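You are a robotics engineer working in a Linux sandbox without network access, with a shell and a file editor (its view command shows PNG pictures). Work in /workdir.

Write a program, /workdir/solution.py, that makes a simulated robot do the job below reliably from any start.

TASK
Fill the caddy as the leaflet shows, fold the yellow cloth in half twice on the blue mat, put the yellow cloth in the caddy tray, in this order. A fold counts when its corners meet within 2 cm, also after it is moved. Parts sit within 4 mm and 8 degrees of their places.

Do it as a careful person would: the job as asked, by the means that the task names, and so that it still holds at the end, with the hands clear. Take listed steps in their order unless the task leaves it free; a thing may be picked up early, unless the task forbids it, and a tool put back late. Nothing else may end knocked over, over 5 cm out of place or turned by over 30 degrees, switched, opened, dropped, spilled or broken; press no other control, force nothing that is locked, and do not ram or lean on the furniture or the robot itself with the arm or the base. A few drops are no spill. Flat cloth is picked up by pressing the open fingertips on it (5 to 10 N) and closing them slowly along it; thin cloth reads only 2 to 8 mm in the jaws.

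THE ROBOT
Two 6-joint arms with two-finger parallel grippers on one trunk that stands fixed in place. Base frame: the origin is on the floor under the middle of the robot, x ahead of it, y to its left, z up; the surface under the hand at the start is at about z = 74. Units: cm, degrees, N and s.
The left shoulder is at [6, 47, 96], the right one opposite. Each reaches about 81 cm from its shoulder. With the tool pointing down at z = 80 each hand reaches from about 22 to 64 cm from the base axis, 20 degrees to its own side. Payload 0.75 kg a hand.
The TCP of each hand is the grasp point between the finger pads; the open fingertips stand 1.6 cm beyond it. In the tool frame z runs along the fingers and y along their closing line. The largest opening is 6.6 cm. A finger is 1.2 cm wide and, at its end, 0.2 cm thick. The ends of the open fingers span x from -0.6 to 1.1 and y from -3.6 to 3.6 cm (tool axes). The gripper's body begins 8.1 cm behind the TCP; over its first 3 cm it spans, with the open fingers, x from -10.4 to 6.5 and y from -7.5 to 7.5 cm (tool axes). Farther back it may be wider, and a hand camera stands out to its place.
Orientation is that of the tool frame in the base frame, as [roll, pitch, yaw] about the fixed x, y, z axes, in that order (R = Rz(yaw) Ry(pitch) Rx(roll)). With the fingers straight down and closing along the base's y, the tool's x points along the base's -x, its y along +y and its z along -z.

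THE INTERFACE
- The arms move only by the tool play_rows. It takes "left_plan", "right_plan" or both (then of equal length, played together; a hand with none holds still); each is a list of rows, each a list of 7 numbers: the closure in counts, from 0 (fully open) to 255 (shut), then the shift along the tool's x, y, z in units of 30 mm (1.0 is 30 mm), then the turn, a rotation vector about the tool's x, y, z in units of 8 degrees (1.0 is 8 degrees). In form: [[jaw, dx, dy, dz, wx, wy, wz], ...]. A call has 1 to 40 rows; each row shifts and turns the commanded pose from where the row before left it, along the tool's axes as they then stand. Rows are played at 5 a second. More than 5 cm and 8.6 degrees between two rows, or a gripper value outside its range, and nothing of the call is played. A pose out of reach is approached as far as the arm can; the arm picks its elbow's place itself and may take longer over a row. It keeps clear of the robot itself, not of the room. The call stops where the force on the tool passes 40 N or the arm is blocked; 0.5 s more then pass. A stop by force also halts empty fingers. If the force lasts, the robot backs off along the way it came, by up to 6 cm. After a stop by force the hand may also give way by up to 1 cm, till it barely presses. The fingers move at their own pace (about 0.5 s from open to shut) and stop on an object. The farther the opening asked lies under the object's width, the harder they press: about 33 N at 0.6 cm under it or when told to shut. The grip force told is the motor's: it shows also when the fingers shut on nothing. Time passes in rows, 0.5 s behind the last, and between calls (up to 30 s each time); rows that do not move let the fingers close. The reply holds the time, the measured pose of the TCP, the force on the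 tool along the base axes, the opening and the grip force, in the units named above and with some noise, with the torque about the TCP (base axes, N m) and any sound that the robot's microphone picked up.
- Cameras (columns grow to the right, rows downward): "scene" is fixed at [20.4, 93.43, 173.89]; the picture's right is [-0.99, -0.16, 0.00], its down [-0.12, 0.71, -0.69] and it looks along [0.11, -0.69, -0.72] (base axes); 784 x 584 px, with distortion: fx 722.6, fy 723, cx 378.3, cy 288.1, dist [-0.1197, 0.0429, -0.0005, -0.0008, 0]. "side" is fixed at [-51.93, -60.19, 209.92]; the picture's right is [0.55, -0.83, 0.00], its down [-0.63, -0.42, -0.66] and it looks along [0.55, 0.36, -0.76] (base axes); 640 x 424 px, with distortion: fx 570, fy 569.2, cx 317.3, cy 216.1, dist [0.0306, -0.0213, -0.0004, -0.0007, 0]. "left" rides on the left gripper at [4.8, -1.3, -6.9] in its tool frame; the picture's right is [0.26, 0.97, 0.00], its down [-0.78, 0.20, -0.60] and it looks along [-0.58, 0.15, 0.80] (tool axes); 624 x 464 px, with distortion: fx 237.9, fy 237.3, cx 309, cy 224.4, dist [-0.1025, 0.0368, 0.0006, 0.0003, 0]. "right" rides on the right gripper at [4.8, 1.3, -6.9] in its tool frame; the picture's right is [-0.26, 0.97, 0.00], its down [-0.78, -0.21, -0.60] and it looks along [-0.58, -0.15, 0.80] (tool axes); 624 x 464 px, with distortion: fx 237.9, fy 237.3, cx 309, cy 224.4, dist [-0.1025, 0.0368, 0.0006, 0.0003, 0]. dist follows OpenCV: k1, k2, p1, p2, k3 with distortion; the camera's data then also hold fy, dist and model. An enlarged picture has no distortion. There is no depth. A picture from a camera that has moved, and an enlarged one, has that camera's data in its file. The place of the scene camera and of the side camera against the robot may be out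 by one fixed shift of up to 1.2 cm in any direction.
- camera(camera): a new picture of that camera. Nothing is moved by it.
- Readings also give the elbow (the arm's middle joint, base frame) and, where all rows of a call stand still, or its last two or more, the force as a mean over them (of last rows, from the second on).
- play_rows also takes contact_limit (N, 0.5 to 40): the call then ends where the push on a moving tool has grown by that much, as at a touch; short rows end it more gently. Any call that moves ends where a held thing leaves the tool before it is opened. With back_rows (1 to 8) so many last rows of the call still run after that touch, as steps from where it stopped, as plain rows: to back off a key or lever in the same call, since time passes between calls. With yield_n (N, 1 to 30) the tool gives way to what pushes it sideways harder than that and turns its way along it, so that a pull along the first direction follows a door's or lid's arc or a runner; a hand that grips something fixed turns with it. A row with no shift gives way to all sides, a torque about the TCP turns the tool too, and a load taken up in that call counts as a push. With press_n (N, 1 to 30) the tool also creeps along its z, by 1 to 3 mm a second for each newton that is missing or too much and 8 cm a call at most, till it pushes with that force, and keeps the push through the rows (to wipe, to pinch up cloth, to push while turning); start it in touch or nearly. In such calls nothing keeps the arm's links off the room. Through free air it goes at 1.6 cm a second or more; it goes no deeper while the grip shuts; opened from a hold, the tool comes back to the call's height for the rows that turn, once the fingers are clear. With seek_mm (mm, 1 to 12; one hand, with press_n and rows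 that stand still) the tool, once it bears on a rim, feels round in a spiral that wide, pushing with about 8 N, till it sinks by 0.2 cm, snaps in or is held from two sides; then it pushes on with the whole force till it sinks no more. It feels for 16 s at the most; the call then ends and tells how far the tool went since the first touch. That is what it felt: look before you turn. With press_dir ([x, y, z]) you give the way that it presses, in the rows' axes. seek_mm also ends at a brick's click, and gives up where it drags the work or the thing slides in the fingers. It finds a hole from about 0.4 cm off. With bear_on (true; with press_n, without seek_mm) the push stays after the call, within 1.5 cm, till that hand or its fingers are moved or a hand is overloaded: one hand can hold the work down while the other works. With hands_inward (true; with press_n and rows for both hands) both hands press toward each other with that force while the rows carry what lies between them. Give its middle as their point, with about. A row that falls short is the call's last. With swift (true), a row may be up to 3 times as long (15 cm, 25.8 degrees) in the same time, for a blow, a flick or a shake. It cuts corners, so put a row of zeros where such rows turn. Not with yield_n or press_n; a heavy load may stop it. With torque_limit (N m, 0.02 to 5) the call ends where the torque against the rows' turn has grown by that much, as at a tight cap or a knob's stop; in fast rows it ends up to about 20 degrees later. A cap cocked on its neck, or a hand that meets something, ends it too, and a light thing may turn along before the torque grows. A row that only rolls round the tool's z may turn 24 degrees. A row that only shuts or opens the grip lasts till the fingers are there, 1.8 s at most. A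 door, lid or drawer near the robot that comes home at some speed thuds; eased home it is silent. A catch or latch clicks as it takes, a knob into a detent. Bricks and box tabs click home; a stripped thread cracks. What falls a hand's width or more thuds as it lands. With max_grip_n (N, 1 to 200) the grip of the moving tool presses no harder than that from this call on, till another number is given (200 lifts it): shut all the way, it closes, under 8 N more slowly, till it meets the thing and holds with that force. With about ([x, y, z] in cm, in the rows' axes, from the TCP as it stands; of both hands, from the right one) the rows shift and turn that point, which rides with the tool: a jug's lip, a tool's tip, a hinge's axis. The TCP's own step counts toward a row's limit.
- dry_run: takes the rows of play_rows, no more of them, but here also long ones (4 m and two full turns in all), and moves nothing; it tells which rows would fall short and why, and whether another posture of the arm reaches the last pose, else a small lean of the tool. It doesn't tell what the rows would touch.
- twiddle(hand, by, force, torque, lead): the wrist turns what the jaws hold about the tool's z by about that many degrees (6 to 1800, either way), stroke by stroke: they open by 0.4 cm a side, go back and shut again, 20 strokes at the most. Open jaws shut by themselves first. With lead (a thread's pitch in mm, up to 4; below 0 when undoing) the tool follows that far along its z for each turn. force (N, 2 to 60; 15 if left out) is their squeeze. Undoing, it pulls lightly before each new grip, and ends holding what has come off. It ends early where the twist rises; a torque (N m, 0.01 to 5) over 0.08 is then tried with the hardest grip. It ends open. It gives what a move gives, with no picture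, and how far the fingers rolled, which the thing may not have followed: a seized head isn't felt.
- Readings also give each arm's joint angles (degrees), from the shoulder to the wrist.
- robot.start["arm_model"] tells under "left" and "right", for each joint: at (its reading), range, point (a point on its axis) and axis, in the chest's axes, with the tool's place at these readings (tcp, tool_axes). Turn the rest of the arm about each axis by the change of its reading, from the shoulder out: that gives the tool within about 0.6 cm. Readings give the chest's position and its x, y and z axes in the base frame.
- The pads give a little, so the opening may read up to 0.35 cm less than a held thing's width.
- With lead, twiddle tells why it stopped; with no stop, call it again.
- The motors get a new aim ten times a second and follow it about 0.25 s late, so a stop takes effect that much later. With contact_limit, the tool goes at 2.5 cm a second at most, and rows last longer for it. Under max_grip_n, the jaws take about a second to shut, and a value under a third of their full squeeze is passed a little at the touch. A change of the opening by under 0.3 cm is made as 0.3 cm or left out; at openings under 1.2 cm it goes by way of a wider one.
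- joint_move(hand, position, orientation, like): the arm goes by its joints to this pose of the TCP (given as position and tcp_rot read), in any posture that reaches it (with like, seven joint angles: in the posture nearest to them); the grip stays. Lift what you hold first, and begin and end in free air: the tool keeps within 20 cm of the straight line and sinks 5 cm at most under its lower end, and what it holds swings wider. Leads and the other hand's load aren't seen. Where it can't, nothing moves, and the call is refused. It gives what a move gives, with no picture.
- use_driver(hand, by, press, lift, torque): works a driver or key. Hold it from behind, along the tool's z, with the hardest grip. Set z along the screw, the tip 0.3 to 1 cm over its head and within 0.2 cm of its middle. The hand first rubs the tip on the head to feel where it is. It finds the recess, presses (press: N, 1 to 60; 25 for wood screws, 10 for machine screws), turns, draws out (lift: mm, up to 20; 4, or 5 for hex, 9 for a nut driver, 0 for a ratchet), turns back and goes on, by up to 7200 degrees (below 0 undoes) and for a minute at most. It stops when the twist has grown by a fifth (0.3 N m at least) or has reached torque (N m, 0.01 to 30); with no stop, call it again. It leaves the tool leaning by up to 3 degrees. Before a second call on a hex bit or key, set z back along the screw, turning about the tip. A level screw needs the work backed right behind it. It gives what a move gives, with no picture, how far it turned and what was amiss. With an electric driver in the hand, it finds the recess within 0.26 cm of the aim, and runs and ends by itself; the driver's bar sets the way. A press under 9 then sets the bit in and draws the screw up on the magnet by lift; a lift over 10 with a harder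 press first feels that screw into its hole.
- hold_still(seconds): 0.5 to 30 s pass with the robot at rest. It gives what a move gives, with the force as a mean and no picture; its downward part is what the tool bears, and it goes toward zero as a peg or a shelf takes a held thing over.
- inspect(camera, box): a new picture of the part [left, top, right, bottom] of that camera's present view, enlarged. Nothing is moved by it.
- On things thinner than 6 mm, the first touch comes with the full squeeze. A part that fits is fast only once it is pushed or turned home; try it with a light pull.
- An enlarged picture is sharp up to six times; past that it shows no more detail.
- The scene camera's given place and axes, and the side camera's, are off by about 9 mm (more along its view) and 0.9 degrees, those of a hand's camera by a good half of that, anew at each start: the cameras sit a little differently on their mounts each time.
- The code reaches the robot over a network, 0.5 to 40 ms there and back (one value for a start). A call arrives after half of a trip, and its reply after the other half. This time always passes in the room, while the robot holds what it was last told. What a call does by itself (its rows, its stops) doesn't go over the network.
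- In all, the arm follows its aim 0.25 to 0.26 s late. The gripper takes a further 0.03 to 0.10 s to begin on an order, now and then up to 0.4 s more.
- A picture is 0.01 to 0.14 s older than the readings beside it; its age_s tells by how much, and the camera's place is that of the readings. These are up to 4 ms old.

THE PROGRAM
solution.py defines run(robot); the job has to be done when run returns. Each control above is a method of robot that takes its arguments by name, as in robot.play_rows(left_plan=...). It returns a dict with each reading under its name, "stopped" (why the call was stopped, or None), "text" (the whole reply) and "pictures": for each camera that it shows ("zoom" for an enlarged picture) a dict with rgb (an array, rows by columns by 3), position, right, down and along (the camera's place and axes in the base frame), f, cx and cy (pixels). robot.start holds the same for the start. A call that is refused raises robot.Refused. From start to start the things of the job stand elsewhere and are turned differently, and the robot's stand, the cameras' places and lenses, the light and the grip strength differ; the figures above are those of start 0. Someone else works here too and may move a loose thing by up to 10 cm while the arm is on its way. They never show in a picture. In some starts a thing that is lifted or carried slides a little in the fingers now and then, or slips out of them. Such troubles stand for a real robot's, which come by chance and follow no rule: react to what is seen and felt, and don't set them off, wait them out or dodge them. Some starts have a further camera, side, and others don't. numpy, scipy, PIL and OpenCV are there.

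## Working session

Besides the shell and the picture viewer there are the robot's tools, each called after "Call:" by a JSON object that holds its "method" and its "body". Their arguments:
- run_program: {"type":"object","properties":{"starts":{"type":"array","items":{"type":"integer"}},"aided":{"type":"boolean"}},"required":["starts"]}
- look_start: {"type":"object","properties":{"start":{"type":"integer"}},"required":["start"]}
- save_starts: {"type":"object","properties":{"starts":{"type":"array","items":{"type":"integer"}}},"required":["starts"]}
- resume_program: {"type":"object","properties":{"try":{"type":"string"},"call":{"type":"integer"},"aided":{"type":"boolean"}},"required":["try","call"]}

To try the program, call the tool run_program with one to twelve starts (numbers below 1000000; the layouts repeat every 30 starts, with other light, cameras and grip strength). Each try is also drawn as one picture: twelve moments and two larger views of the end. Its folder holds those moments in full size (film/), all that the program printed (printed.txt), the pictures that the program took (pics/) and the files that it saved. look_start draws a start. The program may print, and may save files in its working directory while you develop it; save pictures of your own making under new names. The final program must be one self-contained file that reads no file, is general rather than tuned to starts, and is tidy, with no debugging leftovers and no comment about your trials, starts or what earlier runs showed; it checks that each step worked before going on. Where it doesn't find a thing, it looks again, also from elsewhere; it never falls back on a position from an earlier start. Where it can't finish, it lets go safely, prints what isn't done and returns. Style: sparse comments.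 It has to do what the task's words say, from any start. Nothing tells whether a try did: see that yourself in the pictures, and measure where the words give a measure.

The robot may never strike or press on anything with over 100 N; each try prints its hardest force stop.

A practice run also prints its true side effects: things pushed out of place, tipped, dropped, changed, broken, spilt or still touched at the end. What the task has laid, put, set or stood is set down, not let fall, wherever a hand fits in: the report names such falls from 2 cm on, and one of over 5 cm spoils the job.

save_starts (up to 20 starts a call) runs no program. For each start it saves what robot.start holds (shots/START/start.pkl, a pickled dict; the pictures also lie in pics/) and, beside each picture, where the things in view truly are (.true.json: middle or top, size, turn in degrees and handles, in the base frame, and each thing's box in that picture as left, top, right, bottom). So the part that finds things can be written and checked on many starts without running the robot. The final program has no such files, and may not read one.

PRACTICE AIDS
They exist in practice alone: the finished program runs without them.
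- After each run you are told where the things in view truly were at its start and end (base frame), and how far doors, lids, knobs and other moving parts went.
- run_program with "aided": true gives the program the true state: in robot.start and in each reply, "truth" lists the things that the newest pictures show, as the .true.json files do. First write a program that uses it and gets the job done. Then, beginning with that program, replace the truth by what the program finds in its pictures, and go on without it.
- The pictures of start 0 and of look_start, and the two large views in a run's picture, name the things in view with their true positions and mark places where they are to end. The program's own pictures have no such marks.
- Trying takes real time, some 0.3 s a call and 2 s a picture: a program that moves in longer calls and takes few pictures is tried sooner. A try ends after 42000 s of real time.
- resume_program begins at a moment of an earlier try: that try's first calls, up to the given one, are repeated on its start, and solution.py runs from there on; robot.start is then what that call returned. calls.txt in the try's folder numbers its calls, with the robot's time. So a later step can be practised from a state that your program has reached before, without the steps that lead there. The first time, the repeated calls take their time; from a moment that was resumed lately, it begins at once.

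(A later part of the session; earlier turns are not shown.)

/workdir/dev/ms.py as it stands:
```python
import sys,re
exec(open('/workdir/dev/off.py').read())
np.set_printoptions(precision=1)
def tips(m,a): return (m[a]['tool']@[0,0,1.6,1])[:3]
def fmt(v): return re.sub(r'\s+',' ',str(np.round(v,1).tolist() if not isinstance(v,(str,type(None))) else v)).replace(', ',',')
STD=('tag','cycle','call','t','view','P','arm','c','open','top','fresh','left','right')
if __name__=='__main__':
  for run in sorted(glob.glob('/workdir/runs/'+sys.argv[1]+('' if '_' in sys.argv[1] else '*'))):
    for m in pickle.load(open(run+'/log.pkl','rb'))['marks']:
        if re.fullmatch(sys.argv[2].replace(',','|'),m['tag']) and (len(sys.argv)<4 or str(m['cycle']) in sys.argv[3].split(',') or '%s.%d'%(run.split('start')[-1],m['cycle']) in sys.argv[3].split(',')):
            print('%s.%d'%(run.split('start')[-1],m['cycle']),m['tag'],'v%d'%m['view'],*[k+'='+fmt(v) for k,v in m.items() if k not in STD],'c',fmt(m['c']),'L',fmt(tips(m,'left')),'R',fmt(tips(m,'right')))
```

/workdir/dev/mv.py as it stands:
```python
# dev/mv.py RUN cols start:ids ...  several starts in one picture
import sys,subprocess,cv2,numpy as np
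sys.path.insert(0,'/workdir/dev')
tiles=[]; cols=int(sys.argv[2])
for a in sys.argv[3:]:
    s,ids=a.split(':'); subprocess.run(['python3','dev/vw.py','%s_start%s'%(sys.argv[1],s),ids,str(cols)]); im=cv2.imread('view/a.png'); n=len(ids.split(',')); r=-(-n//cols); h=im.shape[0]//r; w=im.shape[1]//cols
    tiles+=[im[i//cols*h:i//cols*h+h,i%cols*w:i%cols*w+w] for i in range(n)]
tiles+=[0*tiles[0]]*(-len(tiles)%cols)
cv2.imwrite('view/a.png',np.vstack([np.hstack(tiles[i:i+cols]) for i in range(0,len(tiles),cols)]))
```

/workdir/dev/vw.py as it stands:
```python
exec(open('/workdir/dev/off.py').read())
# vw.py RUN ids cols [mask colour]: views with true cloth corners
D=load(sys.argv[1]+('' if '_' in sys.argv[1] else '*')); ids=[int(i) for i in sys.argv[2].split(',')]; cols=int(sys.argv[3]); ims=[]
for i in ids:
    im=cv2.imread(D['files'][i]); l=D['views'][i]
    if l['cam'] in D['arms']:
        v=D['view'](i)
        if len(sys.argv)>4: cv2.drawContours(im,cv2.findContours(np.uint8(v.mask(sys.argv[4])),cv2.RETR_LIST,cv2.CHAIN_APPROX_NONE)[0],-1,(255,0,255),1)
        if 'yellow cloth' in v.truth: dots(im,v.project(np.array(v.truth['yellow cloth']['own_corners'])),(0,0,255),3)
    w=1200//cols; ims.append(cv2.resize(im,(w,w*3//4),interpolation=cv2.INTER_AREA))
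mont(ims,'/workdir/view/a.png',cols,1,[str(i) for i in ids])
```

View /workdir/view/a.png

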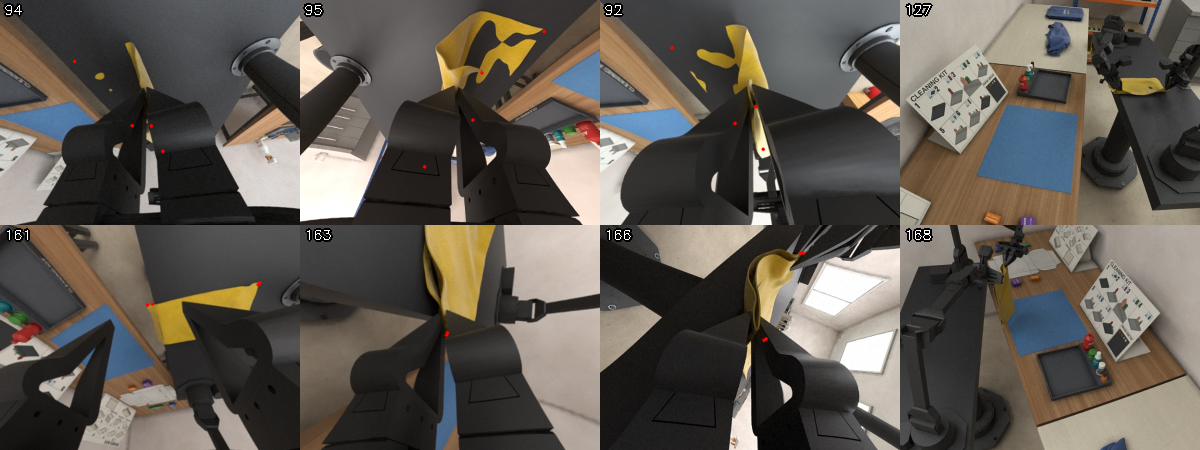

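```bash
cd /workdir; python3 dev/ms.py 132 lay1,strip,hung2,laid,down,square 118.1,126.2,107.2 | cut -c1-220; python3 dev/mv.py 132 4 121:169,170 118:128,129,130 126:161,163,164
```

```text
107.2 lay1 v142 c [[30.7,36.6,74.3],[29.8,35.8,74.3],[29.2,6.3,74.7],[29.0,6.9,74.3]] L [43.6,32.3,75.6] R [43.0,9.0,75.6]
107.2 strip v143 c [[-9.7,-3.8,83.4],[-8.9,-4.4,83.4],[20.3,-3.8,82.4],[19.7,-3.5,82.0]] L [-5.8,7.9,85.9] R [17.6,8.0,86.3]
107.2 hung2 v151 c [[23.1,11.5,77.4],[21.8,11.7,77.8],[21.8,10.6,107.3],[22.2,10.8,107.0]] L [24.6,21.0,105.6] R [23.1,12.4,105.0]
107.2 laid v153 corner=[28.5,7.8] off=[-0.3,-0.9] blunt=0.3 turn=5.3 c [[28.1,8.2,74.4],[27.9,8.4,74.5],[36.5,8.3,85.0],[36.8,8.7,84.9]] L [39.9,18.0,81.9] R [38.0,9.8,82.6]
107.2 down v154 c [[27.8,8.3,74.4],[27.7,8.5,74.5],[30.0,8.7,78.4],[30.3,9.1,78.3]] L [33.0,18.8,76.0] R [31.7,10.1,76.0]
107.2 square v155 sides=[14.7,14.5,14.4,14.6] lack=[0.3,0.3,0.2,0.0] yaw=-9.9 c [[27.8,8.3,74.3],[27.7,8.4,74.4],[27.4,8.4,74.6],[28.3,8.4,75.4]] L [36.4,13.9,90.9] R [31.8,-28.1,95.7]
107.2 square v156 sides=[15.0,14.4,14.6,14.5] lack=[0.4,0.2,0.2,0.1] yaw=247.9 c [[31.3,23.0,74.3],[31.5,23.1,74.4],[31.5,23.4,74.6],[31.3,22.5,75.4]] L [36.1,13.5,91.6] R [31.8,-28.1,95.7]
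118.1 lay1 v126 c [[35.6,8.9,74.1],[35.5,9.4,74.2],[41.7,38.0,74.5],[42.0,38.0,74.3]] L [53.9,31.8,75.5] R [49.2,9.2,75.5]
118.1 strip v127 c [[19.9,-2.6,80.1],[19.6,-2.9,80.8],[-8.1,-5.0,83.4],[-5.2,-2.0,83.4]] L [-5.5,7.4,86.2] R [17.5,8.1,86.3]
118.1 hung2 v135 c [[30.9,12.2,108.6],[30.8,12.4,108.5],[23.0,8.8,80.4],[29.4,8.6,81.0]] L [32.6,23.0,105.3] R [31.1,13.2,105.2]
118.1 laid v137 corner=[39.4,1.8] off=[1.2,-7.2] blunt=1.7 turn=3.0 c [[47.4,9.9,85.0],[47.2,10.0,84.7],[40.5,5.3,77.1],[41.7,4.4,75.0]] L [50.3,19.7,82.0] R [48.7,10.0,81.5]
118.1 down v138 c [[40.8,4.1,81.2],[40.7,4.2,80.8],[39.7,5.4,75.9],[40.2,5.2,75.9]] L [44.2,13.5,77.3] R [42.6,4.1,77.8]
118.1 square v139 sides=[15.1,16.4,16.3,18.4] lack=[0.9,0.4,0.7,3.2] yaw=8.1 c [[39.9,0.9,75.2],[39.7,1.0,75.1],[39.8,4.9,74.9],[40.4,4.7,75.2]] L [44.9,9.8,91.4] R [32.1,-28.1,95.7]
126.2 lay1 v151 c [[30.4,10.1,74.5],[31.3,10.4,74.3],[31.8,40.0,74.3],[31.4,39.5,74.9]] L [43.7,35.8,75.9] R [43.0,12.5,75.7]
126.2 strip v152 c [[20.4,-3.8,81.6],[19.7,-2.5,81.1],[-8.9,-3.6,83.4],[-8.4,-4.4,83.9]] L [-5.7,7.9,86.4] R [17.8,8.4,86.3]
126.2 hung2 v160 c [[22.4,16.0,107.2],[22.9,16.8,106.9],[21.1,14.4,77.4],[18.8,13.8,77.9]] L [23.9,25.6,105.2] R [22.9,16.6,105.1]
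126.2 laid v162 corner=[27.1,11.6] off=[-0.8,-1.6] blunt=0.6 turn=5.4 c [[36.1,13.7,83.6],[36.3,14.9,83.3],[27.7,11.9,74.3],[27.0,12.3,75.2]] L [38.7,23.4,82.4] R [37.1,14.2,81.5]
126.2 down v163 c [[29.0,13.8,79.0],[29.0,15.0,78.7],[27.6,11.9,74.3],[27.0,12.3,75.2]] L [30.9,23.3,75.7] R [30.2,14.3,77.1]
126.2 square v164 sides=[15.1,14.4,14.4,14.9] lack=[0.1,0.4,0.1,0.8] yaw=-6.4 c [[27.2,12.8,75.3],[27.9,13.8,75.8],[27.7,11.9,74.3],[26.9,12.3,75.2]] L [34.8,18.3,90.7] R [32.0,-27.9,95.6]
126.2 square v165 sides=[15.3,14.6,14.8,14.8] lack=[0.3,0.5,0.2,0.6] yaw=256.8 c [[26.8,22.9,75.2],[27.6,22.1,75.8],[25.8,22.5,74.3],[26.3,23.2,75.2]] L [32.2,13.6,91.4] R [32.0,-27.9,95.6]
```

View /workdir/view/a.png

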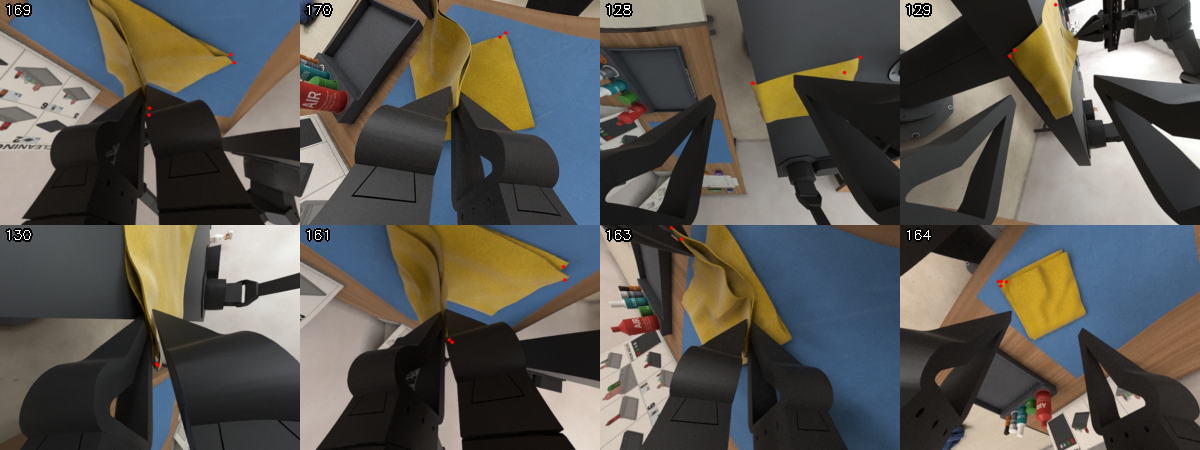

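```bash
cd /workdir && python3 dev/ms.py 132 seen 120.2 | cut -c1-190; for s in 120 128; do grep -E "brush|STOP play|FILLED|MARK (wall|trouble)" runs/132_start$s/log.txt | sed -E 's/np.float64|array//g; s/ +/ /g' | cut -c1-230 | head -22; done; python3 dev/ms.py 132 fail,length,caught 124.1,124.2,124.3,124.4 | cut -c1-75
```

```text
120.2 seen v158 lacks=[0.4,2.2,0.9,0.5] off=[0.3,2.2] place=[30.0,6.6,-15.0] area=94.2 c [[37.4,34.3,74.6],[29.9,6.4,74.5],[53.8,-0.1,74.3],[65.5,26.5,74.3]] L [38.8,18.9,109.6] R [31.8,-28.
120.2 seen v161 lacks=[0.5,3.3,1.4,0.3] off=[0.3,2.7] place=[31.0,5.5,-13.4] area=91.7 c [[37.7,33.6,74.6],[30.8,5.4,74.5],[53.8,-0.3,74.5],[65.5,26.0,74.3]] L [48.4,28.8,108.4] R [32.0,-28.
120.2 seen v163 lacks=[0.6,3.3,1.7,0.2] off=[0.3,2.7] place=[30.9,5.5,-13.2] area=91.6 c [[37.7,33.6,74.6],[30.8,5.4,74.5],[53.8,-0.3,74.4],[65.6,25.8,74.3]] L [39.8,15.7,108.4] R [32.0,-28.
120.2 seen v196 lacks=[0.6,2.0,2.5,0.3] off=[0.3,2.4] place=[31.6,5.1,-11.9] area=91.9 c [[37.6,33.2,74.6],[31.4,5.1,74.5],[57.1,-1.1,74.3],[62.7,27.9,74.3]] L [48.5,28.4,108.5] R [32.0,-27.
120.2 seen v198 lacks=[0.3,2.0,2.9,0.2] off=[0.2,2.7] place=[31.6,5.4,-12.8] area=92.0 c [[38.3,33.6,74.7],[31.4,5.2,74.5],[57.1,-1.2,74.3],[62.5,27.7,74.3]] L [39.7,15.0,108.6] R [32.0,-27.
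120.2 seen v200 lacks=[0.6,1.5,2.9,0.3] off=[0.4,2.8] place=[32.3,4.3,-12.9] area=90.0 c [[39.0,32.4,74.7],[32.5,4.1,74.5],[58.2,-2.7,74.3],[62.8,26.5,74.3]] L [38.7,11.9,108.3] R [31.8,-27.
120.2 seen v202 lacks=[0.6,1.5,2.9,0.3] off=[0.3,2.9] place=[32.6,4.1,-12.9] area=90.0 c [[39.2,32.2,74.7],[32.6,3.9,74.5],[58.4,-3.1,74.3],[62.8,26.3,74.3]] L [40.2,12.5,108.6] R [31.8,-28.
[181 267 325] MARK identify 6.61 6.58 {'item': 'keyboard brush', 'kind': 'S', 'place': ([ 27.28, -27.27, 74. , 0. , 0. , 1. ]), 'true': ([ 26.7, -27.7, 77.8, 0. ])}
[181 267 326] MARK plan 6.61 6.58 {'item': 'keyboard brush', 'hand': 'right', 'tilt': 12, 'room': 0.74, 'steepest': 60}
[208 306 370] MARK identify 6.61 6.58 {'item': 'keyboard brush', 'kind': 'R', 'place': ([ 56.25, -29.73, 77. , 0. , 0. , 1. ]), 'true': ([ 56.6, -30.6, 78.2, 0. ])}
[208 306 371] MARK plan 6.61 6.58 {'item': 'keyboard brush', 'hand': 'right', 'tilt': 12, 'room': 0.74, 'steepest': 60}
[219 323 388] STOP play_rows stopped in row 2 (right hand): the force on the tool passed its limit at 42 N (the readings are from after the stop); the commanded pose is now the measured one
[222 327 394] STOP play_rows stopped in row 9 (right hand): the force on the tool passed its limit at 44 N (the readings are from after the stop); the commanded pose is now the measured one
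[236 339 413] STOP play_rows stopped in row 2 (right hand): the force on the tool passed its limit at 40 N (the readings are from after the stop); the commanded pose is now the measured one
[264 370 457] MARK identify 6.61 6.61 {'item': 'keyboard brush', 'kind': 'L', 'place': ([ 59.31, -26.64, 75.1 , -0.36, -0.93, 0. ]), 'true': ([ 56.8, -31.2, 76.6, 120. ])}
[264 370 457] MARK plan 6.61 6.61 {'item': 'keyboard brush', 'hand': 'right', 'tilt': 48, 'room': 0.5933333333333334, 'steepest': 60}
[292 413 506] MARK identify 6.61 6.55 {'item': 'keyboard brush', 'kind': 'L', 'place': ([ 55.02, -34.17, 75.1 , 0.36, 0.93, 0. ]), 'true': ([ 55.4, -31.3, 76.5, 65. ])}
[292 413 507] MARK plan 6.61 6.55 {'item': 'keyboard brush', 'hand': 'right', 'tilt': 116, 'room': (0.19223267158115942), 'steepest': 132}
[309 445 538] MARK identify 6.61 6.61 {'item': 'keyboard brush', 'kind': 'L', 'place': ([ 46.92, -18.25, 75.5 , -0.91, 0.41, 0. ]), 'true': ([ 43. , -17.2, 75.5, 90. ])}
[309 445 538] MARK plan 6.61 6.61 {'item': 'keyboard brush', 'hand': 'right', 'tilt': 56, 'room': 0.5533333333333333, 'steepest': 60}
[333 485 582] MARK identify 6.61 6.55 {'item': 'keyboard brush', 'kind': 'R', 'place': ([ 56.21, -25.47, 77. , 0. , 0. , 1. ]), 'true': ([ 56.6, -26.1, 78.2, 0. ])}
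[333 485 583] MARK plan 6.61 6.55 {'item': 'keyboard brush', 'hand': 'right', 'tilt': 12, 'room': 0.74, 'steepest': 60}
[344 501 601] STOP play_rows stopped in row 2 (right hand): the force on the tool passed its limit at 50 N (the readings are from after the stop); the commanded pose is now the measured one
[347 506 608] STOP play_rows stopped in row 10 (right hand): the force on the tool passed its limit at 43 N (the readings are from after the stop); the commanded pose is now the measured one
[360 517 623] STOP play_rows stopped in row 2 (right hand): the force on the tool passed its limit at 46 N (the readings are from after the stop); the commanded pose is now the measured one
[363 521 630] STOP play_rows stopped in row 10 (right hand): the force on the tool passed its limit at 44 N (the readings are from after the stop); the commanded pose is now the measured one
[376 533 648] STOP play_rows stopped in row 2 (right hand): the force on the tool passed its limit at 42 N (the readings are from after the stop); the commanded pose is now the measured one
[379 537 656] STOP play_rows stopped in row 11 (right hand): the force on the tool passed its limit at 43 N (the readings are from after the stop); the commanded pose is now the measured one
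[389 546 669] MARK trouble 6.61 1.68 {'why': 'the keyboard brush does not go into its well', 'gap': (1.68)}
[94 155 198] STOP play_rows stopped in row 5 (right hand): the held thing left the tool; the commanded pose is now the measured one
[94 155 198] MARK trouble 6.55 0.00 {'why': 'the putty pot is not firmly in the hand', 'gap': (0.)}
[225 348 409] MARK identify 5.26 6.59 {'item': 'keyboard brush', 'kind': 'S', 'place': ([26.75, 0.39, 74. , 0. , 0. , 1. ]), 'true': ([26.8, 0.4, 77.8, 0. ])}
[225 348 409] MARK plan 5.26 6.59 {'item': 'keyboard brush', 'hand': 'right', 'tilt': 12, 'room': 0.7733333333333334, 'steepest': 60}
[252 386 453] MARK identify 5.26 6.59 {'item': 'keyboard brush', 'kind': 'R', 'place': ([ 51.8 , -12.01, 77. , 0. , 0. , 1. ]), 'true': ([ 52.6, -11.7, 78.2, 0. ])}
[252 386 454] MARK plan 5.26 6.59 {'item': 'keyboard brush', 'hand': 'right', 'tilt': 12, 'room': 0.7733333333333334, 'steepest': 60}
[264 403 474] STOP play_rows stopped in row 2 (right hand): the force on the tool passed its limit at 46 N (the readings are from after the stop); the commanded pose is now the measured one
[273 414 492] STOP play_rows stopped in row 2 (right hand): the force on the tool passed its limit at 40 N (the readings are from after the stop); the commanded pose is now the measured one
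[273 414 492] MARK trouble 5.26 1.56 {'why': 'the keyboard brush is not firmly in the hand', 'gap': (1.56)}
[282 429 514] MARK identify 5.26 6.59 {'item': 'keyboard brush', 'kind': 'L', 'place': ([ 50.5 , -13.01, 75.1 , -0.1 , -0.99, 0. ]), 'true': ([ 50.1, -16.5, 76.5, 118. ])}
[282 429 514] MARK plan 5.26 6.59 {'item': 'keyboard brush', 'hand': 'right', 'tilt': 48, 'room': 0.6266666666666667, 'steepest': 60}
[321 478 580] STOP play_rows stopped in row 3 (right hand): the held thing left the tool; the commanded pose is now the measured one
[331 492 593] MARK identify 5.26 6.59 {'item': 'keyboard brush', 'kind': 'W', 'place': ([ 52.45, -11. , 74.4 , 0. , 0. , 1. ]), 'true': ([ 42.7, -20.9, 75.1, 90. ])}
[331 492 593] FILLED
[335 500 601] MARK wall 5.26 0.35 {'gap': (0.35), 'way': ([-1.44, -6.85]), 'tool': ([29.8 , -4.5 , 76.5 , 0. , 0. , 78.12])}
[360 538 665] STOP play_rows stopped in row 6 (left hand): the held thing left the tool; the commanded pose is now the measured one
[547 852 1961] STOP play_rows stopped in row 9 (right hand): the held thing left the tool; the commanded pose is now the measured one
[630 1001 2352] STOP play_rows stopped in row 8 (left hand): the held thing left the tool; the commanded pose is now the measured one
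124.1 length v81 length=28.1 c [[40.9,1.5,103.8],[33.8,5.5,95.7],[41.5,8.4,
124.1 caught v85 gap=2.0 c [[43.7,5.8,101.3],[37.5,1.2,93.4],[38.1,10.2,101
124.1 length v88 length=35.3 c [[40.9,-9.2,101.2],[36.7,-8.8,128.3],[31.7,-
124.1 caught v92 gap=0.0 c [[40.7,-8.2,105.3],[36.7,-8.8,132.2],[31.8,-9.1,
124.1 fail v93 why=the hands do not both hold the cloth c [[28.1,-16.5,88.9
124.2 fail v106 why=the cloth could not be picked up c [[50.7,14.0,74.6],[2
124.3 length v115 length=32.0 c [[39.6,6.7,103.7],[38.4,6.0,121.1],[33.6,5.
124.3 fail v116 why=the left hand does not hold the cloth c [[40.4,7.8,74.1
124.4 length v125 length=22.2 c [[42.6,8.5,112.7],[34.1,3.3,115.0],[37.2,3.
124.4 caught v129 gap=2.0 c [[42.4,9.9,100.8],[34.1,4.3,103.1],[39.1,8.6,98
124.4 length v132 length=33.4 c [[33.4,-3.9,99.7],[34.5,-9.0,88.8],[38.3,-4
124.4 caught v136 gap=0.0 c [[40.6,-4.7,99.9],[37.5,-13.6,91.1],[39.6,-9.1,
124.4 fail v137 why=the hands do not both hold the cloth c [[24.2,-10.8,86.
```

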